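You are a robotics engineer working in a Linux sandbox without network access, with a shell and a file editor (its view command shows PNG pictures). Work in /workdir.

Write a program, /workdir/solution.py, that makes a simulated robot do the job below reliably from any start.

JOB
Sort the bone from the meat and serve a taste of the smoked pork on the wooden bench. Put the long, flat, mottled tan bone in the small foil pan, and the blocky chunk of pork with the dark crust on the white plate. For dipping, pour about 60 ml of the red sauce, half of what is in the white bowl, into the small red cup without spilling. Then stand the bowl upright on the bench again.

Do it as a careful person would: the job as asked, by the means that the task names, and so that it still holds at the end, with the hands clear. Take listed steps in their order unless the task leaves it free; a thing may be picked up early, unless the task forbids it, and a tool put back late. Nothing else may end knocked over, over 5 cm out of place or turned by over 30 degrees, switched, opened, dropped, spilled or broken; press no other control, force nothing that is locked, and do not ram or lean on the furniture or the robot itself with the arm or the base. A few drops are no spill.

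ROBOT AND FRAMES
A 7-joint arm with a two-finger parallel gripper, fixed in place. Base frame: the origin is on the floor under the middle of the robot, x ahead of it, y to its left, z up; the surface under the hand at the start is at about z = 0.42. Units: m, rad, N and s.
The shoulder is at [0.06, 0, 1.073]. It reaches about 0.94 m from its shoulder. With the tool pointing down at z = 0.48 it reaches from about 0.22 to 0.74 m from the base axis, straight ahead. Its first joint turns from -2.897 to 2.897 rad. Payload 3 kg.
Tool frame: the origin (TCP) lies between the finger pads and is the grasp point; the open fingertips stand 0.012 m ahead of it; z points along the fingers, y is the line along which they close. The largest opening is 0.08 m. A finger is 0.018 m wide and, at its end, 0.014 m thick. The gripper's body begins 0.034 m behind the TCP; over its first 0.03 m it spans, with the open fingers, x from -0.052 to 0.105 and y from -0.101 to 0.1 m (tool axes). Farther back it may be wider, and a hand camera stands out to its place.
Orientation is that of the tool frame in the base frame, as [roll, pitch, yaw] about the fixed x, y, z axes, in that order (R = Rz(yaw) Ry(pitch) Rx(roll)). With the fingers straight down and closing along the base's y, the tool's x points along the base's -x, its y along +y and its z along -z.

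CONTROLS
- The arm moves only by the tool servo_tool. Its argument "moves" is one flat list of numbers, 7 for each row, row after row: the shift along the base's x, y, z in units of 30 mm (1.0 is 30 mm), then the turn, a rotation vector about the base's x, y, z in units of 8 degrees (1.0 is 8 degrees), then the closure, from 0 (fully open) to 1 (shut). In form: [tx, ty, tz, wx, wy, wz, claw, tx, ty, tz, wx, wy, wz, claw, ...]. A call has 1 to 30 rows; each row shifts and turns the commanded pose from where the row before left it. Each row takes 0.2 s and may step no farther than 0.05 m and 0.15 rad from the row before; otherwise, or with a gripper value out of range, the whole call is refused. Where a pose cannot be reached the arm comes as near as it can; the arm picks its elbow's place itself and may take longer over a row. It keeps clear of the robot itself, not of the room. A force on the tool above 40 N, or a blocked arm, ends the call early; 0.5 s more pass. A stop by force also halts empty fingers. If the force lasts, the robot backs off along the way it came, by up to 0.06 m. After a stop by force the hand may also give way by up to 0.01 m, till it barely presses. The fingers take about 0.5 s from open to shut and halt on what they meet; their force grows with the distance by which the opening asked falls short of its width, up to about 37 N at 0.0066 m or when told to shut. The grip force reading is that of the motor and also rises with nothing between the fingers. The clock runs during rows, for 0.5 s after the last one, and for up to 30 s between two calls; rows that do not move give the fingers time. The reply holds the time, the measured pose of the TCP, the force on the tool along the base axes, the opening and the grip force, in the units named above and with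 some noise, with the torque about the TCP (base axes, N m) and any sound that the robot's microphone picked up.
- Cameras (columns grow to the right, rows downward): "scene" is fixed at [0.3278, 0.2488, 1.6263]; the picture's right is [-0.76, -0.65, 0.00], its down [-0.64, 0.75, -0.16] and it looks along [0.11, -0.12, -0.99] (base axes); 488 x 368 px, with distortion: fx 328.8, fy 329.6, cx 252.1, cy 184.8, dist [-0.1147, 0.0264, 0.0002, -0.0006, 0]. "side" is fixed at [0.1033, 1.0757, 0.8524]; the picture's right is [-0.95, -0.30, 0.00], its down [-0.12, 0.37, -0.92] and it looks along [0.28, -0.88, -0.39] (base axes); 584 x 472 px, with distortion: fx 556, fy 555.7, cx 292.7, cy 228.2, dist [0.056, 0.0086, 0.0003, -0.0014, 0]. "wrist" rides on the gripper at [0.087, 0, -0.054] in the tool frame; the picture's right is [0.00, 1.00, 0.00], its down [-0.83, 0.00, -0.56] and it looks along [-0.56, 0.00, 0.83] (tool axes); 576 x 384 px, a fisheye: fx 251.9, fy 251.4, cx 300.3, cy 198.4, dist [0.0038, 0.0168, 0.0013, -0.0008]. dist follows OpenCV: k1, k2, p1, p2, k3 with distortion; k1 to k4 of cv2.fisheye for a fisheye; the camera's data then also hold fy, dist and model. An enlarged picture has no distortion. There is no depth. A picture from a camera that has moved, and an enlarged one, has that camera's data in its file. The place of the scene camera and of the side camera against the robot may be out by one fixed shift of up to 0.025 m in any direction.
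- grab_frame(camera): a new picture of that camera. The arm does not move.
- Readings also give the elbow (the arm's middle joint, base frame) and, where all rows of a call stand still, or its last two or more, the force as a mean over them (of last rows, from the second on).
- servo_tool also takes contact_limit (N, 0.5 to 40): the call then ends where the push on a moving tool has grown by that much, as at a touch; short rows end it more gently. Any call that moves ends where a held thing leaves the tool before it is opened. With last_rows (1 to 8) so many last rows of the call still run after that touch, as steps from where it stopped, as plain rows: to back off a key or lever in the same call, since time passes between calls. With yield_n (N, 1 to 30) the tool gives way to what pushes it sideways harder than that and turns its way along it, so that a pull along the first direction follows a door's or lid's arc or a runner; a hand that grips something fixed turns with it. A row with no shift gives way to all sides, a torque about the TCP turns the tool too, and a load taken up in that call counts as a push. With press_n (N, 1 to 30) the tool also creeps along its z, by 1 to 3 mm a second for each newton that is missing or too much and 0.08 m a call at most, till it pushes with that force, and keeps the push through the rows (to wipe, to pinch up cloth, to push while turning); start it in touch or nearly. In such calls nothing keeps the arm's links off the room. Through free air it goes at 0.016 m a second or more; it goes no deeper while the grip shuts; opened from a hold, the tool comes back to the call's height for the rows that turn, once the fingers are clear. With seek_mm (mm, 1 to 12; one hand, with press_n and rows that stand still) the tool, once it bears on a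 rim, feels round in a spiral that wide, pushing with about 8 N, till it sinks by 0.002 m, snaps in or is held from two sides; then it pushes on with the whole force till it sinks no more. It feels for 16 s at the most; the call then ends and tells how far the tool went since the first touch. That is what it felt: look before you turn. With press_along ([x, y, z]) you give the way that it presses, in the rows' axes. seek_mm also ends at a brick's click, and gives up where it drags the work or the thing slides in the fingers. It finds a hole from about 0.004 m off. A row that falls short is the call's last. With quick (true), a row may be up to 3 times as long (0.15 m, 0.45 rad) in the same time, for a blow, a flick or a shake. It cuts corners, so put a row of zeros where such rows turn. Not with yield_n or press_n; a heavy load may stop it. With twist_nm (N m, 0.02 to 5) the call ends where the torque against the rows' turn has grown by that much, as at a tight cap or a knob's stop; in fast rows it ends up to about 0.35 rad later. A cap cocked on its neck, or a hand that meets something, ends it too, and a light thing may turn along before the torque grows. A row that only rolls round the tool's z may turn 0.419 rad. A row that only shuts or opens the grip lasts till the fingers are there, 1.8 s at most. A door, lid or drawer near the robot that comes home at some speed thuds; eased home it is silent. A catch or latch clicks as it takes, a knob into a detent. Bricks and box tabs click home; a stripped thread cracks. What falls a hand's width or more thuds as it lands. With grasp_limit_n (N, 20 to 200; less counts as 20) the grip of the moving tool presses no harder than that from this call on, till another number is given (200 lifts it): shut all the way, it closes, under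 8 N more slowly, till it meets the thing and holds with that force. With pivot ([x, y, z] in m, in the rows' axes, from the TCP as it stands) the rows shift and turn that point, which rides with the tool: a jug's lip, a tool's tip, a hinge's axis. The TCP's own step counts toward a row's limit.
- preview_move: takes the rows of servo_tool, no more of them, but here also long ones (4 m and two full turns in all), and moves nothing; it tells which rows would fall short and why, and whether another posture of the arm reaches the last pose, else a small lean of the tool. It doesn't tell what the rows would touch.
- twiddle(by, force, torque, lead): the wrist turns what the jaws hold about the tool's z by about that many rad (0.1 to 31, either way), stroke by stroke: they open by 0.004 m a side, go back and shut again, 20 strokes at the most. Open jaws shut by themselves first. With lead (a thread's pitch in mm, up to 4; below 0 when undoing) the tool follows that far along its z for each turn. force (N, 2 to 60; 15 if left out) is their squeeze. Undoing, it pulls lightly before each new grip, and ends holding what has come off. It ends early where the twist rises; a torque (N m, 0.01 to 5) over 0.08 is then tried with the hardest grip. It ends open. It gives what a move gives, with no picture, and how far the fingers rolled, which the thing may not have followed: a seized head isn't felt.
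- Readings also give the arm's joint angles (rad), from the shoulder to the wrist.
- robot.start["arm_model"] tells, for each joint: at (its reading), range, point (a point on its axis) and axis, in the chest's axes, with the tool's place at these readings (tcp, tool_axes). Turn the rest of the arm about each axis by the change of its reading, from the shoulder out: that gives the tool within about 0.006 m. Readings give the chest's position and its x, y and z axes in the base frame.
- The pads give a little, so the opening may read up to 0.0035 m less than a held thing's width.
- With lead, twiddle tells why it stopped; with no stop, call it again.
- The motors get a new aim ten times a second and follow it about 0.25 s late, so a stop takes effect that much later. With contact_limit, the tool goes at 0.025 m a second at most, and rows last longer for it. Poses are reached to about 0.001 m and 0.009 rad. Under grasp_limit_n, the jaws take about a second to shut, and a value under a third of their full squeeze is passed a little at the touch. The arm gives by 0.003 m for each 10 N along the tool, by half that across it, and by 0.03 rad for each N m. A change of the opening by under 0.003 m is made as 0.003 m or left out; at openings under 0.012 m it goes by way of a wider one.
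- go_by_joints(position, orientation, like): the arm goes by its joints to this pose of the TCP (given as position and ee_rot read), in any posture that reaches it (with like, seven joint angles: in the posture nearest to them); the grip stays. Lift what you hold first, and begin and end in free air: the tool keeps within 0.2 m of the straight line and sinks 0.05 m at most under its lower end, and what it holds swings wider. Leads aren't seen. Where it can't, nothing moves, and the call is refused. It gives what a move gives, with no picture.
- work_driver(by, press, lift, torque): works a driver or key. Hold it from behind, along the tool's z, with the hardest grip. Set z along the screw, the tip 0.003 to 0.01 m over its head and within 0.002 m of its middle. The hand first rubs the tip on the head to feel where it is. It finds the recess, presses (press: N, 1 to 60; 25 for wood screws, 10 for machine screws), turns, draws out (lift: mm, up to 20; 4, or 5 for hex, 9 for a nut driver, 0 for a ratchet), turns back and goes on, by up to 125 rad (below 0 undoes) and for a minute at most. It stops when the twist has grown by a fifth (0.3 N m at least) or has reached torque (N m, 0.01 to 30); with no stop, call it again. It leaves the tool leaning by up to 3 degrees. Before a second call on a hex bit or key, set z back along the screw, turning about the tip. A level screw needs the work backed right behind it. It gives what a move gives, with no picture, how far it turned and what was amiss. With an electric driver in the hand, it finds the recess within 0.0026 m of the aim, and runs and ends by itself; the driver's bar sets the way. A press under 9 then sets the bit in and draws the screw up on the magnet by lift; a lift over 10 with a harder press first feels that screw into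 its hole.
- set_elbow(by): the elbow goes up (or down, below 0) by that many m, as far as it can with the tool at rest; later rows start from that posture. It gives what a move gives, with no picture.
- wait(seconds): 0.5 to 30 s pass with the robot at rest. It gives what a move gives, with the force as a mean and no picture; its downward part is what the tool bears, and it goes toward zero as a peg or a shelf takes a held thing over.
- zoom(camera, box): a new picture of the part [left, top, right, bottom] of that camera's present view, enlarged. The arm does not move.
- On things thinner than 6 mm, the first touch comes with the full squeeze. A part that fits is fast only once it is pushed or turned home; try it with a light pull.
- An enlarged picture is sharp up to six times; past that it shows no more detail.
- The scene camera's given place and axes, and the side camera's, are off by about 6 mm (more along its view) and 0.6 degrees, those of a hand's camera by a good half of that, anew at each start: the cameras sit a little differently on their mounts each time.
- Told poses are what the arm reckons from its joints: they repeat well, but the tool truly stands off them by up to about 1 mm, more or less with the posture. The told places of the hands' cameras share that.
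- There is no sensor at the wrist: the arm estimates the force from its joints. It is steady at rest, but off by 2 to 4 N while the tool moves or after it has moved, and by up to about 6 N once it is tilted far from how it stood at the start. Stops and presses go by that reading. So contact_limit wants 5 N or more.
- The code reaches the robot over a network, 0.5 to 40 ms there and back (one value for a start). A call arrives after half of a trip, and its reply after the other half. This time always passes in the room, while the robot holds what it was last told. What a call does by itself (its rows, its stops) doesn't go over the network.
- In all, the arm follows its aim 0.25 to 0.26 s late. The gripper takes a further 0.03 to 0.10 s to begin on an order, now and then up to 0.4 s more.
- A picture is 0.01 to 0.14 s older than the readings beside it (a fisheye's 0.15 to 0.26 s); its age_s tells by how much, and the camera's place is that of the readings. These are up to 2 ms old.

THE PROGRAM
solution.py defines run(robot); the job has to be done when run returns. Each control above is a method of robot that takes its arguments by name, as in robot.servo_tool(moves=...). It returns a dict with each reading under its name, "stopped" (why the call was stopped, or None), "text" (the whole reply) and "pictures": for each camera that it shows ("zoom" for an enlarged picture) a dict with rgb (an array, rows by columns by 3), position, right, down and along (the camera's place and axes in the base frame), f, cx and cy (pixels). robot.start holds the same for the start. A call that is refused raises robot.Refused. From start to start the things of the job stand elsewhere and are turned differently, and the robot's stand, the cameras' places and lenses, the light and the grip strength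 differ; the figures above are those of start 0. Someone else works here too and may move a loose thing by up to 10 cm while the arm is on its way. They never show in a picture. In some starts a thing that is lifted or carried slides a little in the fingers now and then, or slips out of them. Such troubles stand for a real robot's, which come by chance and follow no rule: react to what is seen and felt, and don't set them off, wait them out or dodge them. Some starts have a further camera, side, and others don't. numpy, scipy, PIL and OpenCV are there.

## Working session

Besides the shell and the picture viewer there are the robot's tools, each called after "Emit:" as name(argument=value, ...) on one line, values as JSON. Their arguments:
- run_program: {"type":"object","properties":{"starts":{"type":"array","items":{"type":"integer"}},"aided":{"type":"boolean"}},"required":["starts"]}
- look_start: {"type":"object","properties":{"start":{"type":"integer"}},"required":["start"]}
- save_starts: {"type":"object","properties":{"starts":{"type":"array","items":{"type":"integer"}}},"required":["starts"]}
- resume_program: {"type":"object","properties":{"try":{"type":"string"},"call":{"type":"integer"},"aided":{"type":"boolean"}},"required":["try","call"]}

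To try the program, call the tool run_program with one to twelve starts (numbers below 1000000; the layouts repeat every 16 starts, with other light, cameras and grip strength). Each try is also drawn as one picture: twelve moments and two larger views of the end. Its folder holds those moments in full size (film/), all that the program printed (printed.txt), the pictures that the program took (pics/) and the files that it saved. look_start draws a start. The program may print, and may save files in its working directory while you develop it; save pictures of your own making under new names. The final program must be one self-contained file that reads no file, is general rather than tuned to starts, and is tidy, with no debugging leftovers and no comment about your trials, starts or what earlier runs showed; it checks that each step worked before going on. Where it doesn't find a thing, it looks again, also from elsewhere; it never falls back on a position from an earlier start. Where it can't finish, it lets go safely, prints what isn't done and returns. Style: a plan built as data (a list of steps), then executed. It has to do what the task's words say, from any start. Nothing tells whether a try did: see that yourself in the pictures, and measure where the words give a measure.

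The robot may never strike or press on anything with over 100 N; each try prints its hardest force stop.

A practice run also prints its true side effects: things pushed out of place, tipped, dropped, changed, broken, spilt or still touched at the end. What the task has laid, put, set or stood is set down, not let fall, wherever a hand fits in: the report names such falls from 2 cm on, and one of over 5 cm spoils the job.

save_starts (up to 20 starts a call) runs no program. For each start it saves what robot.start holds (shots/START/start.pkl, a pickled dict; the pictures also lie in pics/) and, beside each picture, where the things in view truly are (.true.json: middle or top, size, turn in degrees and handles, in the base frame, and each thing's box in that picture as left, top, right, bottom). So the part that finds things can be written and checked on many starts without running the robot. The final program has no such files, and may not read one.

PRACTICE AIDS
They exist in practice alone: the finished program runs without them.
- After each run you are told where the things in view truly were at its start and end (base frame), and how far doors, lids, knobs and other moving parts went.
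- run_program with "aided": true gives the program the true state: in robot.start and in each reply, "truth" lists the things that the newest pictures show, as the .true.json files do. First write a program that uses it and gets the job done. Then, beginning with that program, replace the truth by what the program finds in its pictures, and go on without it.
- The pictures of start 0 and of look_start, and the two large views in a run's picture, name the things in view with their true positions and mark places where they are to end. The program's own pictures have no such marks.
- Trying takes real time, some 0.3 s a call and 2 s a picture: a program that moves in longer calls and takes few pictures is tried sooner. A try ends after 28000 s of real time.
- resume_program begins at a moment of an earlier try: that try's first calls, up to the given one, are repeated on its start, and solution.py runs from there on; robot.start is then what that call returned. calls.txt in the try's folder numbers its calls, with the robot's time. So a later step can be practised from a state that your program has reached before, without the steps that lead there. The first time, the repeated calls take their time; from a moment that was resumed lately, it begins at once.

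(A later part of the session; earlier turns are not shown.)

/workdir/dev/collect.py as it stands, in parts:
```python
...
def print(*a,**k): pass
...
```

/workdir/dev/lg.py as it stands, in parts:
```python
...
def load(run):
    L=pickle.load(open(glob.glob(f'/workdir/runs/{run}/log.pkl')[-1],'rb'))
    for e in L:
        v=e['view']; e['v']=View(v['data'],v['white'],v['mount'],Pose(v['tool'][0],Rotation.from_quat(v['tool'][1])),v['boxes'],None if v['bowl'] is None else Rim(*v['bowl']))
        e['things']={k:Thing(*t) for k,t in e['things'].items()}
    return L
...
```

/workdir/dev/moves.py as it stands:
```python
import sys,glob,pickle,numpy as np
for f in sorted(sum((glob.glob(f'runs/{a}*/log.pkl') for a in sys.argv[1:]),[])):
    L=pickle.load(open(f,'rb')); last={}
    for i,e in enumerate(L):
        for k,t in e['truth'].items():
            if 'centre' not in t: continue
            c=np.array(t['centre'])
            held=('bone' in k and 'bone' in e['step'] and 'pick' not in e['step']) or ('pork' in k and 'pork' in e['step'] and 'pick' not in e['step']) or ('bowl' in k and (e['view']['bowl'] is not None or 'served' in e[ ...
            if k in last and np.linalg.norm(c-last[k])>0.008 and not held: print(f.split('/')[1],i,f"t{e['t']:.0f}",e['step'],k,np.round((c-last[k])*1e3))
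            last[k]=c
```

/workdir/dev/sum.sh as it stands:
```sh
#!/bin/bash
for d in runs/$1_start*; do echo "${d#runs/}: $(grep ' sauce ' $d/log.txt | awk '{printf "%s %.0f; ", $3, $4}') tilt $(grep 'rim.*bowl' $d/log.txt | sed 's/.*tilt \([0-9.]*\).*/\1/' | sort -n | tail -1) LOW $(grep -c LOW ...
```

```bash
cd /workdir && dev/sum.sh 028 | cut -c1-200; python3 dev/moves.py 028; grep -n 'TROUBLE' -B3 runs/028_start70/log.txt | grep -v 'rim\[' | cut -c1-290 | head -40;  grep -n 'TROUBLE' -B3 runs/028_start72/log.txt | cut -c1-200; grep -h 'passed its limit' -B2 -A3 runs/028_start{66,70}/log.txt | cut -c1-170
```

```text
028_start66: bowl 118; cup 39; cup 58; bowl 50; cup 58;  tilt 43.1 LOW 1 prev 0 mincup 0.52 
028_start70: bowl 113; cup 0; cup 0; cup 0; cup 0;  tilt 33.7 LOW 7 prev 0 mincup 0.59   77.0 TROUBLE a move was stopped in row 5: the held thing left the tool; 108.9 TROUBLE a move was stopped in row
028_start71: bowl 111; cup 46; cup 60; bowl 47; cup 60;  tilt 42.8 LOW 1 prev 0 mincup 0.53 
028_start72: bowl 113; cup 41; cup 64; bowl 44; cup 64;  tilt 43.6 LOW 2 prev 0 mincup 0.49  117.7 TROUBLE a move was stopped in row 5: the held thing left the tool;
028_start73: bowl 111; cup 42; cup 61; bowl 47; cup 57;  tilt 43.7 LOW 0 prev 0 mincup 0.53 
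028_start74: bowl 116; cup 31; cup 61; bowl 40; cup 58;  tilt 44.4 LOW 2 prev 0 mincup 0.69 
028_start75: bowl 113; cup 42; cup 65; bowl 42; cup 64;  tilt 43.3 LOW 0 prev 0 mincup 0.63 
028_start76: bowl 116; cup 41; cup 61; bowl 49; cup 58;  tilt 42.7 LOW 1 prev 0 mincup 0.77 
028_start70 17 t81 pick_up('bone',) shoulder bone [ 9. -3.  0.]
028_start70 22 t112 pick_up('bone',) shoulder bone [41. -8.  0.]
028_start70 35 t194 pick_up('pork',) piece of pork [ -81. -113.    0.]
028_start70 63 t423 take_bowl() sauce bowl [  1.  -1. -81.]
028_start70 78 t598 take_bowl() sauce bowl [  0.  -1. -80.]
028_start70 89 t741 take_bowl() sauce bowl [ -1.  -1. -80.]
028_start70 100 t883 take_bowl() sauce bowl [  0.  -1. -80.]
028_start74 24 t115 pick_up('pork',) piece of pork [-68. -71.   0.]
42-   #37 t75.3 n6 p[0.332, 0.436, 0.5139] e[-3.141, -0.002, -3.14] F[0.1, -0.8, -3.2] gap0.0272 40.1  []
43-  75.3 == put_down ('bone',)
44-   #39 t77.0 n26 p[0.3743, 0.431, 0.5268] e[3.14, 0.002, -2.862] F[1.2, -1.3, -0.1] gap0.0 29.5 stopped in row 5: the held thing left the tool; the commanded pose is now the measured one []
45:  77.0 TROUBLE a move was stopped in row 5: the held thing left the tool
--
59-   #54 t107.0 n6 p[0.3436, 0.437, 0.515] e[-3.141, -0.004, 3.042] F[-0.2, -0.3, -2.1] gap0.0279 40.6  []
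60- 107.0 == put_down ('bone',)
61-   #56 t108.9 n30 p[0.3988, 0.4309, 0.5267] e[-3.139, -0.003, -2.855] F[0.8, 1.2, -0.8] gap0.0 31.0 stopped in row 7: the held thing left the tool; the commanded pose is now the measured one []
62: 108.9 TROUBLE a move was stopped in row 7: the held thing left the tool
--
105-   #99 t188.7 n6 p[0.6203, 0.0828, 0.5318] e[3.14, 0.002, 2.723] F[0.2, 0.0, -2.5] gap0.0526 40.5  []
106- 188.7 == put_down ('pork',)
107-   #101 t191.0 n30 p[0.5965, -0.0216, 0.5442] e[3.138, 0.002, 2.676] F[-1.5, 1.4, 0.7] gap0.0 32.0 stopped in row 9: the held thing left the tool; the commanded pose is now the measured one []
108: 191.0 TROUBLE a move was stopped in row 9: the held thing left the tool
--
215-   #180 t355.9 n18 p[0.4736, -0.0359, 0.5527] e[3.016, -0.001, 1.846] F[-3.1, -0.5, -3.4] gap0.0038 40.5  []
216-   #181 t362.4 n30 p[0.4936, -0.0312, 0.5482] e[-2.92, -0.023, 1.843] F[-0.7, 0.6, -5.2] gap0.0038 41.0  []
217-   #182 t365.5 n13 p[0.4988, -0.0307, 0.5463] e[-2.826, -0.024, 1.84] F[-1.0, -1.0, -4.2] gap0.0038 40.9  []
218: 365.5 TROUBLE the arm fell short of a pose
--
293-   #239 t531.1 n17 p[0.4717, -0.0254, 0.5515] e[3.023, -0.012, 1.853] F[0.3, 0.4, -4.6] gap0.0038 41.2  []
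294-   #240 t537.6 n30 p[0.4919, -0.0201, 0.5474] e[-2.908, -0.003, 1.848] F[-0.9, -1.2, -3.8] gap0.0038 41.1  []
295-   #241 t540.5 n12 p[0.4952, -0.0187, 0.5462] e[-2.822, -0.01, 1.845] F[-0.5, 0.2, -3.5] gap0.0038 41.1  []
296: 540.5 TROUBLE the arm fell short of a pose
--
348-   #287 t670.1 n30 p[0.381, -0.0794, 0.6101] e[-2.816, -0.002, 2.911] F[-0.8, 0.8, -5.1] gap0.0038 40.7  []
349-   #288 t676.7 n30 p[0.3815, -0.0797, 0.6099] e[-2.815, -0.004, -2.92] F[-0.5, 0.4, -3.0] gap0.0038 41.0  []
350-   #289 t683.2 n30 p[0.3781, -0.0806, 0.6206] e[-2.815, -0.042, -2.621] F[-0.6, 1.8, -4.0] gap0.0038 40.9  []
351: 683.2 TROUBLE the arm fell short of a pose
--
403-   #335 t818.6 n30 p[0.3807, -0.0803, 0.6088] e[-2.812, -0.014, -2.899] F[1.0, -1.8, -4.0] gap0.0038 41.4  []
404-   #336 t825.1 n30 p[0.3797, -0.0813, 0.6202] e[-2.817, -0.053, -2.597] F[0.7, -0.7, -3.6] gap0.0038 41.4  []
405-   #337 t825.8 n14 p[0.3787, -0.0813, 0.6201] e[-2.817, -0.053, -2.597] F[0.8, 0.0, -4.4] gap0.0038 40.7  [('out of reach, approached as far as the arm can', 'row 1 (row 1: joint 6 at its end (1 is at the shoulder); short by 0.013 m and 0.087 rad)')]
406: 825.8 TROUBLE the arm fell short of a pose
--
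457-   #382 t954.5 n30 p[0.3793, -0.0795, 0.6101] e[-2.814, -0.005, 2.916] F[-0.1, -0.5, -2.4] gap0.0038 41.2  []
458-   #383 t961.1 n30 p[0.3801, -0.0789, 0.6105] e[-2.819, -0.009, -2.897] F[-0.7, 0.5, -1.6] gap0.0038 40.7  []
459-   #384 t967.8 n30 p[0.3781, -0.0806, 0.6205] e[-2.81, -0.052, -2.605] F[1.6, 1.1, -3.0] gap0.0038 40.7  []
460: 967.8 TROUBLE the arm fell short of a pose
69-   #64 t114.0 n6 p[0.6287, 0.1427, 0.4496] e[3.138, 0.002, -2.269] F[1.7, 0.1, -0.9] gap0.0796 0.1  []
70-   #65 t116.3 n7 p[0.6288, 0.1428, 0.4498] e[-3.138, -0.003, -2.269] F[1.5, 0.4, 0.2] gap0.0512 36.2  []
71-   #66 t117.7 n6 p[0.6283, 0.1421, 0.526] e[-3.14, 0.003, -2.267] F[1.9, -0.6, 0.8] gap0.0 25.8 stopped in row 5: the held thing left the tool; the commanded pose is now the measured one []
72: 117.7 TROUBLE a move was stopped in row 5: the held thing left the tool
  57.3 see[15] bone r0.1 [0.362 0.33 ] 0 s0.51 z0.436 err 18/+0
   #32 t60.2 n8 p[0.3851, 0.3295, 0.4324] e[3.141, 0.002, -3.141] F[1.2, 1.0, 0.7] gap0.066 0.1  []
   #33 t61.0 n7 p[0.3851, 0.3299, 0.4325] e[3.141, 0.002, -3.141] F[1.7, 1.5, 0.2] gap0.055 0.2 stopped in row 1: the force on the tool passed its limit at 40 N (the read
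   #34 t61.7 n1 p[0.385, 0.33, 0.4334] e[3.141, 0.002, -3.141] F[1.3, 1.7, -0.2] gap0.055 0.1  []
   #35 t63.6 n7 p[0.385, 0.33, 0.433] e[3.141, 0.002, -3.141] F[1.6, 1.4, -0.4] gap0.0407 35.1  []
   #36 t65.3 n6 p[0.385, 0.3297, 0.515] e[3.141, 0.002, -3.141] F[1.4, 1.5, -1.5] gap0.0407 36.1  []
--
 130.9 see[26] bone r0.1 [0.422 0.423] 12 s0.52 z0.435 err 9/+0
   #69 t133.4 n6 p[0.3862, 0.4159, 0.4326] e[3.14, 0.0, -2.931] F[0.7, 1.7, 2.0] gap0.0659 0.1  []
   #70 t135.0 n7 p[0.3853, 0.4152, 0.4327] e[3.14, 0.002, -2.931] F[0.5, 0.7, 0.9] gap0.0328 0.1 stopped in row 3: the force on the tool passed its limit at 40 N (the rea
   #71 t135.7 n1 p[0.3854, 0.4153, 0.4337] e[3.14, 0.002, -2.931] F[0.4, -0.3, 1.1] gap0.0328 0.0  []
   #72 t138.0 n7 p[0.3855, 0.4152, 0.4337] e[3.14, 0.002, -2.931] F[0.6, -0.3, 1.1] gap0.0279 39.7  []
   #73 t139.7 n6 p[0.3853, 0.4153, 0.5157] e[3.14, 0.0, -2.931] F[1.6, -0.2, -0.9] gap0.0279 39.2  []
```

```bash
cd /workdir && sed -n '/== take_bowl/,$p' runs/028_start74/log.txt | awk '/rim.*bowl/{k=$2; if(k==last) next; last=k} {print}' | cut -c1-170
```

```text
 163.0 == take_bowl ()
   #88 t166.4 n10 p[0.3273, -0.2682, 0.6098] e[-3.14, 0.002, 2.358] F[0.4, 0.8, 1.0] gap0.0799 0.0  []
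 166.4 see[34] cup r0.12 [ 0.329 -0.266] 0 s0.94 z0.610 err 1
   #90 t169.0 n10 p[0.1929, -0.4367, 0.6103] e[-3.138, -0.002, 1.866] F[-0.6, 1.3, 0.2] gap0.0799 0.0  []
 169.0 see[35] plate r0.12 [ 0.193 -0.436] 0 s0.77 z0.610 err 1
   #92 t173.0 n17 p[0.4279, -0.0887, 0.6101] e[3.138, -0.002, 2.901] F[-0.7, 1.5, -1.2] gap0.0799 0.1  []
 173.0 see[36] bowl r0.12 [ 0.427 -0.088] 0 s0.71 z0.610 err 2
   #94 t174.2 n3 p[0.4267, -0.0886, 0.6099] e[3.138, -0.002, 2.91] F[-1.8, 1.9, -0.8] gap0.0799 0.1  []
 174.2 see[37] bowl r0.12 [ 0.427 -0.089] 0 s0.71 z0.610 err 2
 174.2 rim[38] bowl [ 0.4274 -0.0885  0.4811] moved [0.4 0.5 0.1] tilt 0.0 (was 0.0) q0.89 ([0.429, -0.089, 0.451], 0)
 174.2 sauce bowl 115.60333748369558
   #97 t175.6 n2 p[0.4268, -0.0886, 0.6099] e[3.138, -0.002, 2.908] F[-1.7, 1.9, -0.8] gap0.04 0.1  []
   #99 t177.5 n6 p[0.4465, -0.0084, 0.5164] e[-2.896, 0.006, 2.903] F[-0.1, 0.0, -0.6] gap0.04 0.0  []
 177.5 see[39] bowl r0.12 [ 0.428 -0.091] 0 s0.70 z0.516 err 2
 177.5 see[40] bowl r0.03 [ 0.428 -0.091] 0 s0.70 z0.516 err 2
   #102 t181.7 n18 p[0.4428, -0.0212, 0.4672] e[-2.894, -0.005, 2.9] F[-0.5, 1.0, 0.3] gap0.04 0.1  []
 181.7 see[41] bowl r0.1 [ 0.389 -0.107] 0 s0.16 LOW z0.467 err 44
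   #104 t183.1 n4 p[0.4435, -0.0207, 0.4656] e[-2.901, 0.002, 2.908] F[-1.3, 0.8, 1.2] gap0.04 0.1  []
   #105 t185.4 n7 p[0.4434, -0.0214, 0.4669] e[-2.885, 0.002, 2.907] F[-1.4, 0.4, 3.8] gap0.0043 37.3  []
   #106 t188.6 n13 p[0.445, -0.0232, 0.489] e[-2.918, 0.002, 2.908] F[-0.1, 2.2, -3.7] gap0.004 37.0  []
 188.6 rim[42] bowl [ 0.4283 -0.0868  0.5001] moved [-0.5  4.4 -3. ] tilt 4.8 (was 1.2) q0.71 ([0.43, -0.086, 0.468], 5)
   #108 t195.8 n30 p[0.4456, -0.0188, 0.5471] e[-2.826, -0.005, 2.908] F[-0.1, 2.0, -2.8] gap0.004 37.3  []
 195.8 == pour ()
   #109 t202.3 n30 p[0.4374, -0.0361, 0.5632] e[-2.824, -0.007, 2.856] F[0.0, 1.7, -2.7] gap0.004 37.4  []
   #110 t208.8 n30 p[0.409, -0.098, 0.5761] e[-2.829, -0.002, 2.677] F[-0.5, 1.1, -2.9] gap0.004 36.6  []
   #111 t215.4 n30 p[0.3738, -0.176, 0.5905] e[-2.827, -0.005, 2.443] F[-1.7, 0.0, -4.2] gap0.004 37.1  []
   #112 t221.9 n30 p[0.3413, -0.2405, 0.6055] e[-2.836, -0.005, 2.253] F[0.3, 1.5, -3.2] gap0.004 37.0  []
   #113 t228.2 n29 p[0.3291, -0.266, 0.6097] e[-2.829, -0.005, 2.183] F[0.3, 1.6, -2.8] gap0.004 36.9  []
 228.2 see[43] cup r0.12 [ 0.329 -0.267] 0 s0.90 z0.610 err 1
 228.2 rim[44] bowl [ 0.2733 -0.3038  0.6182] moved [-2.1 -1.9 -8.4] tilt 0.3 (was 0.3) q0.83 ([0.273, -0.306, 0.586], 0)
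   #117 t235.8 n30 p[0.3459, -0.2297, 0.5974] e[-2.84, 0.0, 2.302] F[-0.2, 1.1, -1.9] gap0.004 36.6  []
   #118 t242.3 n30 p[0.3845, -0.1569, 0.5712] e[-2.838, -0.012, 2.555] F[-0.3, -0.5, -2.7] gap0.004 37.0  []
   #119 t248.8 n30 p[0.4041, -0.1101, 0.5569] e[-2.834, -0.005, 2.702] F[-0.9, 1.9, -3.5] gap0.004 36.8  []
   #120 t250.2 n4 p[0.4046, -0.1104, 0.5554] e[-2.833, -0.002, 2.71] F[-0.5, 1.9, -3.4] gap0.004 37.1  []
 250.2 rim[45] bowl [ 0.3753 -0.1711  0.5632] moved [0.2 1.1 0.4] tilt 0.1 (was 0.2) q0.68 ([0.376, -0.173, 0.532], 0)
   #122 t257.5 n30 p[0.394, -0.1315, 0.5587] e[3.089, 0.003, 2.709] F[-0.1, 1.3, -3.0] gap0.004 37.5  []
   #123 t260.5 n12 p[0.3914, -0.1369, 0.5584] e[3.016, 0.009, 2.709] F[0.8, 1.1, -2.3] gap0.004 37.3  []
 260.5 rim[46] bowl [ 0.3635 -0.195   0.5364] moved [ 0.1 -0.1 -0.8] tilt 24.9 (was 24.9) q0.74 ([0.37, -0.185, 0.508], 25)
   #125 t263.9 n10 p[0.3894, -0.1413, 0.5681] e[2.927, 0.003, 2.714] F[1.0, 0.5, -3.3] gap0.004 36.5  []
 263.9 rim[47] bowl [ 0.3627 -0.1983  0.5401] moved [ 0.4 -0.7 -0.4] tilt 29.6 (was 29.7) q0.76 ([0.37, -0.185, 0.513], 30)
 263.9 rim[47] cup [ 0.3278 -0.2686  0.4654] moved [-1.2 -1.6 -0.6] tilt 0.0 (was 0.0) q0.69 ([0.33, -0.267, 0.443], 0)
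   #127 t266.6 n6 p[0.3883, -0.1433, 0.5724] e[2.883, -0.003, 2.709] F[0.1, 1.3, -3.5] gap0.004 37.1  []
 266.6 rim[48] bowl [ 0.362  -0.1984  0.5421] moved [0.3 0.4 0.5] tilt 32.2 (was 32.1) q0.76 ([0.37, -0.185, 0.515], 32)
 266.6 rim[48] cup [ 0.3275 -0.2719  0.4626] moved [-1.5 -4.9 -3.4] tilt 0.0 (was 0.0) q0.72 ([0.33, -0.267, 0.443], 0)
   #129 t269.2 n5 p[0.3872, -0.1468, 0.5732] e[2.836, 0.003, 2.704] F[0.0, 2.2, -3.5] gap0.004 36.7  []
 269.2 rim[49] bowl [ 0.3611 -0.2006  0.5399] moved [-0.3 -0.1 -0.2] tilt 34.7 (was 34.9) q0.76 ([0.37, -0.186, 0.514], 35)
 269.2 rim[49] cup [ 0.3278 -0.2688  0.4652] moved [-1.2 -1.8 -0.8] tilt 0.0 (was 0.0) q0.74 ([0.33, -0.267, 0.443], 0)
   #131 t271.7 n5 p[0.3861, -0.1493, 0.577] e[2.808, 0.0, 2.704] F[0.2, 1.0, -2.8] gap0.004 36.4  []
 271.7 rim[50] bowl [ 0.3603 -0.2021  0.5421] moved [-0.   0.1  0. ] tilt 36.5 (was 36.4) q0.74 ([0.369, -0.187, 0.516], 37)
 271.7 rim[50] cup [ 0.3276 -0.2705  0.4634] moved [-1.4 -3.5 -2.6] tilt 0.0 (was 0.0) q0.75 ([0.33, -0.267, 0.443], 0)
   #133 t274.2 n5 p[0.3837, -0.1518, 0.5792] e[2.768, 0.004, 2.712] F[-1.3, 1.1, -2.8] gap0.004 37.4  []
 274.2 rim[51] bowl [ 0.359  -0.2035  0.542 ] moved [ 0.2 -0.2 -0.2] tilt 39.3 (was 39.1) q0.73 ([0.368, -0.188, 0.517], 39)
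 274.2 rim[51] cup [ 0.3279 -0.2697  0.4642] moved [-1.1 -2.7 -1.8] tilt 0.0 (was 0.0) q0.77 ([0.33, -0.267, 0.443], 0)
   #135 t276.1 n2 p[0.385, -0.1518, 0.5792] e[2.775, 0.009, 2.714] F[-0.7, 1.2, -3.7] gap0.004 37.6  []
   #137 t285.9 n24 p[0.3913, -0.1363, 0.5604] e[3.02, 0.002, 2.709] F[0.3, 2.6, -3.1] gap0.004 37.0  []
   #138 t292.4 n30 p[0.4013, -0.1156, 0.5561] e[-2.908, 0.0, 2.709] F[-0.7, 1.4, -2.2] gap0.004 36.9  []
   #139 t295.4 n12 p[0.4035, -0.1103, 0.5561] e[-2.827, 0.0, 2.707] F[0.0, 0.8, -3.4] gap0.004 37.0  []
   #140 t301.9 n30 p[0.3896, -0.1468, 0.5714] e[-2.828, -0.004, 2.606] F[-0.1, 0.1, -3.1] gap0.004 37.0  []
   #141 t308.4 n30 p[0.3511, -0.2204, 0.595] e[-2.824, -0.004, 2.37] F[-1.2, 1.5, -2.6] gap0.004 37.0  []
   #142 t314.9 n30 p[0.3293, -0.2662, 0.6094] e[-2.836, -0.004, 2.237] F[-0.8, 1.4, -3.0] gap0.004 37.2  []
   #143 t316.2 n4 p[0.3292, -0.2669, 0.6091] e[-2.831, -0.003, 2.237] F[-1.1, -0.4, -2.4] gap0.004 36.9  []
 316.2 see[52] cup r0.12 [ 0.329 -0.267] 0 s0.90 z0.609 err 1
 316.2 rim[53] cup [ 0.3293 -0.2668  0.4658] moved [ 0.3  0.2 -0.2] tilt 0.0 (was 0.0) q0.92 ([0.33, -0.267, 0.443], 0)
 316.2 sauce cup 31.28985505257925
 316.2 rim[54] bowl [ 0.2756 -0.3079  0.6172] moved [0.6 0.2 0.8] tilt 0.2 (was 0.1) q0.85 ([0.275, -0.31, 0.585], 0)
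   #148 t324.1 n30 p[0.3463, -0.2307, 0.5968] e[-2.829, -0.003, 2.346] F[-0.3, 1.0, -3.4] gap0.004 37.1  []
   #149 t330.8 n30 p[0.3833, -0.1578, 0.571] e[-2.833, -0.005, 2.567] F[-0.5, 0.1, -3.3] gap0.004 37.1  []
   #150 t337.3 n30 p[0.4047, -0.1104, 0.5553] e[-2.833, -0.004, 2.705] F[-0.8, 1.1, -2.5] gap0.004 36.9  []
   #151 t338.6 n4 p[0.4043, -0.1112, 0.5551] e[-2.833, -0.004, 2.707] F[-1.2, 1.4, -2.3] gap0.004 37.1  []
 338.6 rim[55] bowl [ 0.3747 -0.1727  0.5629] moved [-0.2 -0.5 -0. ] tilt 0.3 (was 0.0) q0.69 ([0.376, -0.174, 0.531], 0)
   #153 t346.0 n30 p[0.3943, -0.1306, 0.5592] e[3.102, -0.002, 2.712] F[-1.2, 1.6, -3.5] gap0.004 36.9  []
   #154 t349.2 n13 p[0.392, -0.1368, 0.5597] e[3.007, 0.0, 2.707] F[-0.5, 1.2, -3.3] gap0.004 36.6  []
 349.2 rim[56] bowl [ 0.364  -0.1945  0.5372] moved [ 0.1  0.9 -0.1] tilt 25.2 (was 25.1) q0.78 ([0.37, -0.184, 0.508], 25)
   #156 t354.3 n19 p[0.3858, -0.1482, 0.5752] e[2.821, 0.009, 2.709] F[-0.5, 1.2, -3.2] gap0.004 36.7  []
 354.3 rim[57] bowl [ 0.3601 -0.2016  0.5413] moved [-0.  -0.4 -0.2] tilt 36.0 (was 35.7) q0.75 ([0.369, -0.187, 0.515], 36)
 354.3 rim[57] cup [ 0.3275 -0.2696  0.4643] moved [-1.5 -2.6 -1.7] tilt 0.0 (was 0.0) q0.75 ([0.33, -0.267, 0.443], 0)
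   #158 t357.0 n6 p[0.3842, -0.151, 0.5787] e[2.775, 0.017, 2.716] F[-0.9, 1.4, -4.0] gap0.004 36.4  []
 357.0 rim[58] bowl [ 0.3603 -0.2032  0.5423] moved [ 0.8 -0.2 -0.1] tilt 38.8 (was 38.8) q0.75 ([0.37, -0.187, 0.516], 39)
 357.0 rim[58] cup [ 0.3276 -0.2683  0.4644] moved [-1.4 -1.3 -1.6] tilt 0.0 (was 0.0) q0.77 ([0.33, -0.267, 0.443], 0)
   #160 t359.6 n6 p[0.3824, -0.1558, 0.5829] e[2.73, -0.002, 2.713] F[-0.3, 1.6, -4.5] gap0.004 37.1  []
 359.6 rim[59] bowl [ 0.3584 -0.206   0.5433] moved [ 0.   0.  -0.7] tilt 41.2 (was 41.4) q0.72 ([0.368, -0.189, 0.519], 41)
 359.6 rim[59] cup [ 0.3279 -0.2704  0.4632] moved [-1.1 -3.4 -2.8] tilt 0.0 (was 0.0) q0.78 ([0.33, -0.267, 0.443], 0)
   #162 t362.6 n7 p[0.3814, -0.1596, 0.5864] e[2.674, 0.0, 2.707] F[0.2, 1.4, -3.1] gap0.004 36.3  []
 362.6 rim[60] bowl [ 0.3582 -0.2077  0.5435] moved [ 0.1 -0.1 -0.1] tilt 44.0 (was 44.2) q0.71 ([0.368, -0.19, 0.521], 44)
 362.6 rim[60] cup [ 0.3277 -0.2694  0.4637] moved [-1.3 -2.4 -2.3] tilt 0.0 (was 0.0) q0.80 ([0.33, -0.267, 0.443], 0)
   #164 t364.4 n2 p[0.3803, -0.1594, 0.5867] e[2.676, 0.01, 2.707] F[-0.9, 2.7, -2.9] gap0.004 36.9  []
   #166 t375.4 n30 p[0.3908, -0.1373, 0.5606] e[3.011, 0.0, 2.717] F[-0.7, 0.8, -3.3] gap0.004 37.6  []
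   #167 t376.5 n3 p[0.3921, -0.136, 0.5597] e[3.011, 0.002, 2.717] F[0.1, 1.0, -3.8] gap0.004 37.0  []
   #168 t383.1 n30 p[0.402, -0.1153, 0.5569] e[-2.923, -0.009, 2.711] F[-0.7, 1.1, -3.5] gap0.004 37.3  []
   #169 t386.2 n13 p[0.4047, -0.1101, 0.5562] e[-2.831, -0.007, 2.718] F[-0.2, 1.1, -2.9] gap0.004 36.7  []
   #170 t392.7 n30 p[0.3891, -0.1452, 0.5715] e[-2.831, -0.006, 2.614] F[-1.3, 1.1, -1.6] gap0.004 37.2  []
   #171 t399.2 n30 p[0.3532, -0.2183, 0.5941] e[-2.829, -0.01, 2.389] F[-0.4, 1.7, -3.9] gap0.004 36.2  []
   #172 t405.8 n30 p[0.3289, -0.266, 0.6097] e[-2.839, -0.009, 2.244] F[0.5, 0.9, -1.6] gap0.004 37.6  []
   #173 t407.3 n5 p[0.329, -0.2666, 0.6098] e[-2.834, -0.009, 2.244] F[-0.8, 0.9, -3.1] gap0.004 37.1  []
 407.3 see[61] cup r0.12 [ 0.33  -0.267] 0 s0.89 z0.610 err 0
 407.3 rim[62] cup [ 0.3296 -0.2669  0.4659] moved [-0.4  0.1 -0.1] tilt 0.0 (was 0.0) q0.92 ([0.33, -0.267, 0.443], 0)
 407.3 sauce cup 60.95223172054087
 407.3 == stand_bowl ()
   #176 t408.5 n2 p[0.329, -0.2666, 0.6098] e[-2.834, -0.01, 2.244] F[-0.9, 0.8, -3.3] gap0.004 37.0  []
   #177 t415.1 n30 p[0.3427, -0.2378, 0.6037] e[-2.836, -0.013, 2.33] F[-1.4, 1.3, -2.7] gap0.004 37.3  []
   #178 t421.6 n30 p[0.3775, -0.1699, 0.5875] e[-2.828, -0.007, 2.508] F[0.0, 1.9, -2.8] gap0.004 36.4  []
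   #179 t428.1 n30 p[0.4132, -0.0929, 0.5712] e[-2.836, -0.005, 2.719] F[-0.1, 0.7, -2.6] gap0.004 36.8  []
   #180 t434.6 n30 p[0.4388, -0.036, 0.5575] e[-2.836, -0.007, 2.869] F[-0.3, 0.6, -3.4] gap0.004 37.0  []
   #181 t439.0 n19 p[0.4454, -0.0257, 0.5569] e[-2.833, -0.012, 2.906] F[0.2, 1.4, -2.6] gap0.004 37.0  []
 439.0 rim[63] bowl [ 0.4285 -0.0912  0.5645] moved [0.1 0.2 0.4] tilt 0.4 (was 0.2) q0.73 ([0.429, -0.093, 0.533], 1)
   #183 t440.8 n2 p[0.4452, -0.0258, 0.5551] e[-2.84, -0.003, 2.906] F[-1.6, 1.4, -4.0] gap0.004 37.1  []
   #185 t447.4 n30 p[0.4454, -0.0253, 0.4744] e[-2.827, -0.01, 2.906] F[0.3, 2.0, -2.7] gap0.004 36.7 stopped in row 30: the force on the tool changed by as much as was a
   #186 t449.9 n7 p[0.4458, -0.0261, 0.4747] e[-2.831, -0.009, 2.906] F[0.1, 1.1, 0.4] gap0.0191 0.1  []
   #187 t452.8 n12 p[0.4467, -0.0184, 0.4953] e[-2.831, -0.009, 2.906] F[-0.6, 0.6, 0.0] gap0.0191 0.0  []
   #188 t454.1 n4 p[0.4466, -0.0185, 0.4952] e[-2.831, -0.009, 2.906] F[-0.3, 0.5, 0.1] gap0.0472 0.0  []
   #189 t455.2 n3 p[0.4491, -0.0103, 0.5219] e[-2.822, -0.009, 2.906] F[-1.7, 0.8, -0.9] gap0.0472 0.1  []
 455.2 == sauce_served ()
   #190 t457.1 n7 p[0.4288, -0.0906, 0.6101] e[-3.141, 0.004, 2.904] F[-0.5, 1.4, 0.0] gap0.0472 0.1  []
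 457.1 see[64] bowl r0.12 [ 0.428 -0.092] 0 s0.71 z0.610 err 1
 457.1 rim[65] bowl [ 0.4278 -0.0921  0.481 ] moved [-0.2 -0.1 -0. ] tilt 0.0 (was 0.0) q0.88 ([0.429, -0.093, 0.451], 0)
 457.1 sauce bowl 40.23405775850729
   #193 t459.8 n9 p[0.3294, -0.2668, 0.6098] e[3.138, -0.003, 2.36] F[-0.2, 2.1, 0.2] gap0.0472 0.0  []
 459.8 see[66] cup r0.12 [ 0.33  -0.267] 0 s0.93 z0.610 err 0
 459.8 rim[67] cup [ 0.3294 -0.267   0.4662] moved [-0.6  0.   0.2] tilt 0.0 (was 0.0) q0.92 ([0.33, -0.267, 0.443], 0)
 459.8 sauce cup 58.16258534589853
 459.8 == clear_away ()
   #196 t461.6 n5 p[0.3294, -0.267, 0.6998] e[3.138, -0.003, 2.36] F[1.7, 1.3, 0.8] gap0.0472 0.0  []
```

View /workdir/runs/028_start74/film.png

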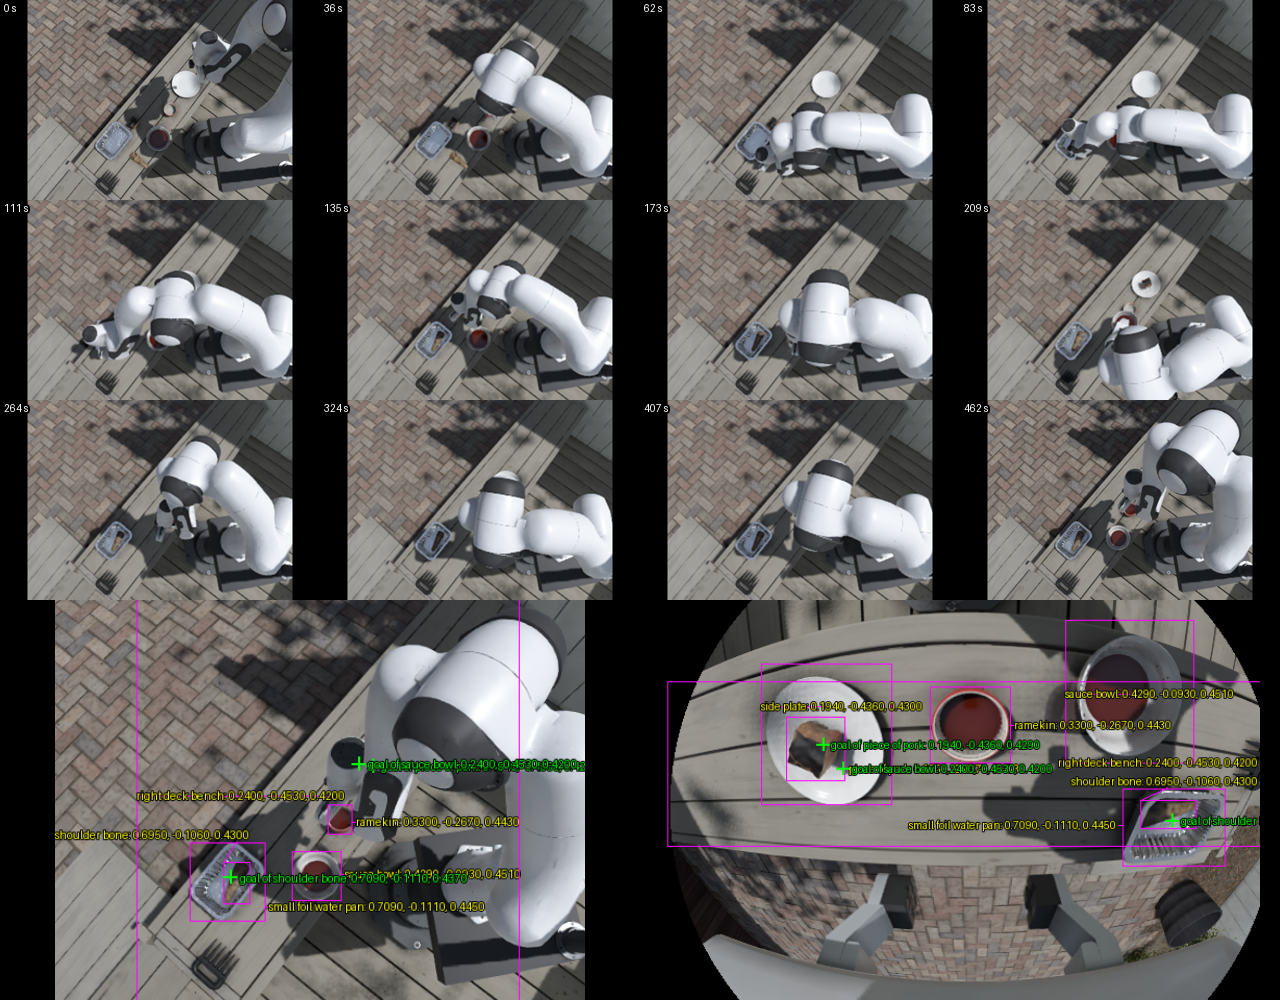

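```bash
cd /workdir && ls dev; cat dev/exp_replay.py; ls runs | sed -n 1,200p | tr '\n' ' '
```

```text
base.py
build.sh
cam.py
collect.py
data.py
ev1.py
ev2.py
ev3.py
ev3b.py
ev4.py
ev5.py
ev6.py
ev7.py
ev8.py
exp_body.py
exp_j.py
exp_pour.py
exp_rel.py
exp_replay.py
fk.py
grips.py
lev.py
lg.py
mont.py
moves.py
sum.sh
tail.py
unw.py


def run(robot):
    arm=Arm(robot); arm.claw=1.0; arm.pace=GENTLE
    grip=Pose(np.array(GP),Rotation.from_quat(GQ))
    def rep(tag):
        o=robot.grab_frame(camera='wrist'); t=[t for t in o['truth'] if t['name']=='sauce bowl']
        if t: print(tag,arm.state['t'],np.round(arm.pose.R.inv().apply(t[0]['centre']-arm.pose.p)*1e3),t[0]['tilt'],arm.gap,arm.state['finger_force'])
        return t
    t=rep('start')
    if SHOW: print(t)
    foot=compose(arm.pose,grip).p; lip=compose(arm.pose,grip).R.apply([1.,0,0]); b=np.arctan2(lip[1],lip[0])
    def at_(z): 
        f=frame(at(foot,z),b); return compose(Pose(f.p,tipped(b,np.radians(TILT))*f.R),inverse(grip))
    if LIMIT: arm.follow([arm.pose]*4,grasp_limit_n=LIMIT); rep('limit')
    if TILT: arm.move(at_(foot[2]+.005)); rep('tilt')
    arm.pace=PACE; arm.move(at_(.497)); rep('up')
GP=[0.0032730026281495017, -0.04926518960347094, 0.06184186762659555];GQ=[-0.7221125474812434, 0.674328503008617, -0.1134861266138682, -0.10466822758835512];B=-2.182129569481217
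PACE=(0.003,0.02);LIMIT=0;TILT=0;SHOW=0
002_start0 003_start0 004_start0 005_start16 005_start17 005_start18 005_start19 005_start20 005_start21 005_start22 005_start23 006_start24 006_start25 006_start26 006_start27 006_start28 006_start29 006_start30 006_start31 007_start0 008_start18 008_start19 009_start32 009_start33 009_start34 009_start35 009_start36 009_start37 010_start36 011_start36 012_start36 013_start36 014_start36 015_start36 016_start36 017_start36 018_start36 019_start33 019_start35 019_start36 019_start37 019_start40 019_start45 020_start48 020_start49 020_start50 020_start51 020_start52 020_start53 020_start54 020_start55 021_start56 021_start57 021_start58 021_start59 021_start60 021_start61 021_start62 021_start63 022_start60 023_start58 023_start60 023_start64 023_start65 023_start66 023_start67 024_start51 024_start66 024_start68 024_start69 024_start70 024_start71 025_start71 026_start71 027_start71 028_start66 028_start70 028_start71 028_start72 028_start73 028_start74 028_start75 028_start76 
```

```bash
cd /workdir && cat > dev/slides.py <<'P'
import sys,glob,pickle,numpy as np
from scipy.spatial.transform import Rotation
for f in sorted(sum((glob.glob(f'runs/{a}*/log.pkl') for a in sys.argv[1:]),[])):
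    L=pickle.load(open(f,'rb')); last=None; t0=None; out=[]
    for i,e in enumerate(L):
        if e['view']['bowl'] is None: last=None; continue
        t=e['truth'].get('sauce bowl'); p,q=e['view']['tool']; c=Rotation.from_quat(q).inv().apply(np.array(t['centre'])-p)*1e3
        if last is None: t0=e['t']
        elif np.linalg.norm(c-last)>2.5: out.append(f"[{lt-t0:.0f}-{e['t']-t0:.0f}s {np.round(c-last).astype(int)} tilt{t['tilt']}]")
        last=c; lt=e['t']
    if out: print(f.split('/')[1],*out)
P
python3 dev/slides.py 009 019 020 021 023 024 028; grep -l 'held thing left' runs/0*/log.txt | tr '\n' ' '; ls runs/0{09,19,20,21,23,24,28}*/log.txt | wc -l
```

```text
009_start36 [0-6s [0 1 6] tilt25]
019_start33 [7-22s [0 0 4] tilt26]
019_start45 [0-7s [2 0 3] tilt3]
024_start71 [0-35s [1 0 7] tilt2] [0-29s [0 0 4] tilt4]
028_start74 [0-40s [-1  0  9] tilt0]
runs/009_start35/log.txt runs/009_start36/log.txt runs/019_start33/log.txt runs/019_start40/log.txt runs/023_start64/log.txt runs/024_start71/log.txt runs/028_start70/log.txt runs/028_start72/log.txt runs/028_start75/log.txt 48
```

```bash
cd /workdir && grep -H 'held thing left' runs/0*/log.txt | grep '#' | cut -c6-150; for r in 019_start33 019_start45 024_start71; do dev/sum.sh ${r%%_*} | grep ${r} | cut -c1-100; done; cat runs/009_start36/printed.txt; python3 dev/moves.py 009 019 020 021 | cut -c1-100
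```

```text
009_start35/log.txt:   #66 t109.1 n4 p[0.481, 0.3194, 0.5094] e[-3.136, -0.146, -2.831] F[0.5, 0.0, -0.1] gap0.0 33.3 stopped in row 3: the held 
009_start35/log.txt:   #82 t133.6 n4 p[0.4796, 0.3021, 0.4953] e[-3.073, -0.15, -2.974] F[-0.2, -0.1, -0.9] gap0.0 31.1 stopped in row 2: the hel
009_start35/log.txt:   #103 t163.8 n4 p[0.6293, 0.0214, 0.5323] e[3.142, 0.004, 2.41] F[1.7, 0.0, 0.5] gap0.0 30.2 stopped in row 4: the held thi
009_start36/log.txt:   #31 t59.5 n4 p[0.5897, -0.0535, 0.5157] e[-3.066, 0.005, -2.414] F[-2.1, -2.6, -1.2] gap0.0002 0.1 stopped in row 3: the h
009_start36/log.txt:   #45 t82.1 n4 p[0.5898, -0.0454, 0.5087] e[-3.068, 0.0, -2.482] F[-2.2, -2.5, -3.2] gap0.0 23.9 stopped in row 3: the held 
009_start36/log.txt:   #77 t130.4 n4 p[0.5934, -0.0335, 0.4984] e[-3.065, 0.002, -2.623] F[-1.0, -2.0, -2.3] gap0.0 25.2 stopped in row 3: the he
009_start36/log.txt:   #91 t152.0 n4 p[0.6012, -0.041, 0.4978] e[-3.072, 0.002, -2.618] F[-1.2, -0.7, -2.0] gap0.0 25.7 stopped in row 3: the hel
019_start33/log.txt:   #35 t63.0 n11 p[0.5145, 0.2016, 0.5146] e[3.14, -0.002, -1.405] F[-0.6, 0.9, 0.7] gap0.0 33.8 stopped in row 6: the held t
019_start40/log.txt:   #85 t134.1 n7 p[0.4066, 0.2946, 0.4662] e[-2.897, 0.007, -2.59] F[0.7, 0.6, -0.9] gap0.0076 0.0 stopped in row 5: the held
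023_start64/log.txt:   #30 t60.5 n6 p[0.3427, 0.2064, 0.5145] e[3.137, 0.007, -3.105] F[0.4, -0.4, -2.0] gap0.0 31.2 stopped in row 6: the held t
024_start71/log.txt:   #35 t67.1 n6 p[0.2974, 0.4982, 0.514] e[3.138, -0.003, -2.477] F[0.9, 0.1, -1.3] gap0.0 29.3 stopped in row 6: the held th
028_start70/log.txt:   #39 t77.0 n26 p[0.3743, 0.431, 0.5268] e[3.14, 0.002, -2.862] F[1.2, -1.3, -0.1] gap0.0 29.5 stopped in row 5: the held th
028_start70/log.txt:   #56 t108.9 n30 p[0.3988, 0.4309, 0.5267] e[-3.139, -0.003, -2.855] F[0.8, 1.2, -0.8] gap0.0 31.0 stopped in row 7: the hel
028_start70/log.txt:   #101 t191.0 n30 p[0.5965, -0.0216, 0.5442] e[3.138, 0.002, 2.676] F[-1.5, 1.4, 0.7] gap0.0 32.0 stopped in row 9: the held
028_start72/log.txt:   #66 t117.7 n6 p[0.6283, 0.1421, 0.526] e[-3.14, 0.003, -2.267] F[1.9, -0.6, 0.8] gap0.0 25.8 stopped in row 5: the held th
028_start72/log.txt:   #112 t188.9 n7 p[0.4778, 0.1767, 0.4653] e[2.897, 0.002, -2.588] F[1.4, 0.9, -1.4] gap0.0073 1.8 stopped in row 5: the hel
028_start75/log.txt:   #96 t165.8 n7 p[0.4353, 0.1289, 0.4675] e[-2.873, -0.005, -2.976] F[0.4, 0.2, 2.3] gap0.0054 25.5 stopped in row 5: the he
028_start75/log.txt:   #97 t167.7 n1 p[0.436, 0.1288, 0.4688] e[-2.859, -0.005, -2.972] F[0.1, -1.4, 0.6] gap0.005 32.5 stopped in row 1: the hel
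019_start33: bowl 113; cup 44; cup 60; bowl 52; cup 58;  tilt 42.1 LOW 2 prev 0 mincup 0.63   63.0 T
019_start45: bowl 111; cup 46; cup 58; bowl 47; cup 56;  tilt 41.8 LOW 0 prev 0 mincup 0.57 
024_start71: bowl 113; cup 39; cup 64; bowl 44; cup 62;  tilt 44.9 LOW 3 prev 0 mincup 0.59   67.1 T
Trying to put the bone in the foil pan: a move was stopped.
While letting go: the bone slipped out of the fingers.
Trying to put the bone in the foil pan: a move was stopped.
While letting go: the bone slipped out of the fingers.
Trying to put the bone in the foil pan: the fingers did not close on the bone.
Trying to put the bone in the foil pan: a move was stopped.
While letting go: the bone slipped out of the fingers.
Trying to put the bone in the foil pan: a move was stopped.
While letting go: the bone slipped out of the fingers.
About 52 ml of sauce are in the cup.
Not done: put the bone in the foil pan.
009_start33 15 t74 pick_up('bone',) shoulder bone [23. 10.  0.]
009_start33 39 t175 pick_up('pork',) piece of pork [82. 45.  0.]
009_start33 80 t331 take_bowl() sauce bowl [  0.   2. -75.]
009_start35 28 t112 pick_up('bone',) shoulder bone [ -2. -15.   0.]
009_start35 34 t137 pick_up('bone',) shoulder bone [-4.  7.  0.]
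009_start35 42 t168 pick_up('pork',) piece of pork [-9.  1.  0.]
009_start36 15 t64 pick_up('bone',) shoulder bone [2. 8. 0.]
009_start36 20 t86 pick_up('bone',) shoulder bone [-2.  9.  0.]
009_start36 25 t111 pick_up('bone',) shoulder bone [10.  3.  0.]
009_start36 31 t134 pick_up('bone',) shoulder bone [  6. -10.   0.]
009_start37 16 t74 pick_up('bone',) shoulder bone [27.  2.  0.]
019_start33 15 t68 pick_up('bone',) shoulder bone [49. 29.  0.]
020_start53 81 t761 take_bowl() sauce bowl [ -2.   0. -81.]
021_start62 21 t97 pick_up('pork',) piece of pork [50. -2.  0.]
```

```bash
cd /workdir && for d in runs/01[0-8]_start36; do echo "== $d $(tail -1 $d/solution.py | cut -c1-100)"; cut -c1-120 $d/printed.txt | head -8; done; grep -n '' runs/028_start74/calls.txt | sed -n 104,116p
```

```text
== runs/010_start36 GP=[0.0032730026281495017, -0.04926518960347094, 0.06184186762659555];GQ=[-0.7221125474812434, 0.674
Traceback (most recent call last):
  File "solution.py", line 1187, in run
    rep('start')
    ~~~^^^^^^^^^
== runs/011_start36 GP=[0.0032730026281495017, -0.04926518960347094, 0.06184186762659555];GQ=[-0.7221125474812434, 0.674
start 214.1 [  3. -58.  35.] 5 0.0037 32.9
z0.445 216.0 [  3. -58.  35.] 1 0.0037 32.9
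z0.453 217.4 [  3. -59.  34.] 1 0.0037 32.8
z0.461 218.9 [  2. -58.  35.] 1 0.0037 32.5
z0.469 220.3 [  1. -58.  44.] 1 0.004 33.3
z0.477 221.8 [  2. -58.  44.] 1 0.0037 33.4
z0.485 223.4 [  2. -58.  44.] 1 0.0037 32.8
z0.493 224.7 [  1. -58.  44.] 1 0.0037 33.3
== runs/012_start36 PACE=(0.0125,0.04)
start 214.1 [  3. -58.  35.] 5 0.0037 32.9
up 216.2 [  5. -57.  54.] 1 0.0037 32.9
rest 218.8 [  5. -57.  54.] 1 0.0037 32.8
== runs/013_start36 PACE=(0.006,0.02)
start 214.1 [  3. -58.  35.] 5 0.0037 32.9
up 217.6 [  4. -58.  45.] 0 0.0037 32.9
rest 220.2 [  4. -58.  45.] 0 0.0037 32.8
== runs/014_start36 PACE=(0.025,0.08);LIMIT=20;TILT=0;SHOW=1
start 214.1 [  3. -58.  35.] 5 0.0037 32.9
[{'name': 'sauce bowl', 'centre': [0.435, -0.17, 0.468], 'size': [0.15, 0.146, 0.061], 'yaw': 52.0, 'tilt': 5, 'foot_top
limit 215.4 [  3. -58.  35.] 5 0.004 19.8
Traceback (most recent call last):
== runs/015_start36 PACE=(0.025,0.08);LIMIT=0;TILT=-12;SHOW=0
start 214.1 [  3. -58.  35.] 5 0.0037 32.9
tilt 216.0 [  3. -58.  35.] 12 0.0037 32.9
up 217.6 [  3. -58.  43.] 12 0.0037 32.8
== runs/016_start36 PACE=(0.025,0.08);LIMIT=0;TILT=12;SHOW=0
start 214.1 [  3. -58.  35.] 5 0.0037 32.9
tilt 215.4 [  3. -58.  35.] 12 0.0037 32.9
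up 217.0 [  3. -58.  40.] 12 0.0037 32.8
== runs/017_start36 PACE=(0.004,0.02);LIMIT=0;TILT=0;SHOW=0
start 214.1 [  3. -58.  35.] 5 0.0037 32.9
up 218.8 [  3. -58.  43.] 1 0.0037 32.9
== runs/018_start36 PACE=(0.003,0.02);LIMIT=0;TILT=0;SHOW=0
start 214.1 [  3. -58.  35.] 5 0.0037 32.9
up 220.2 [  3. -59.  43.] 0 0.0037 32.9
104:104 183.1 s servo_tool
105:105 185.4 s servo_tool
106:106 188.6 s servo_tool
107:107 188.6 s grab_frame
108:108 195.8 s servo_tool
109:109 202.3 s servo_tool
110:110 208.8 s servo_tool
111:111 215.4 s servo_tool
112:112 221.9 s servo_tool
113:113 228.2 s servo_tool
114:114 228.2 s grab_frame
115:115 228.3 s grab_frame
116:116 229.3 s preview_move
```

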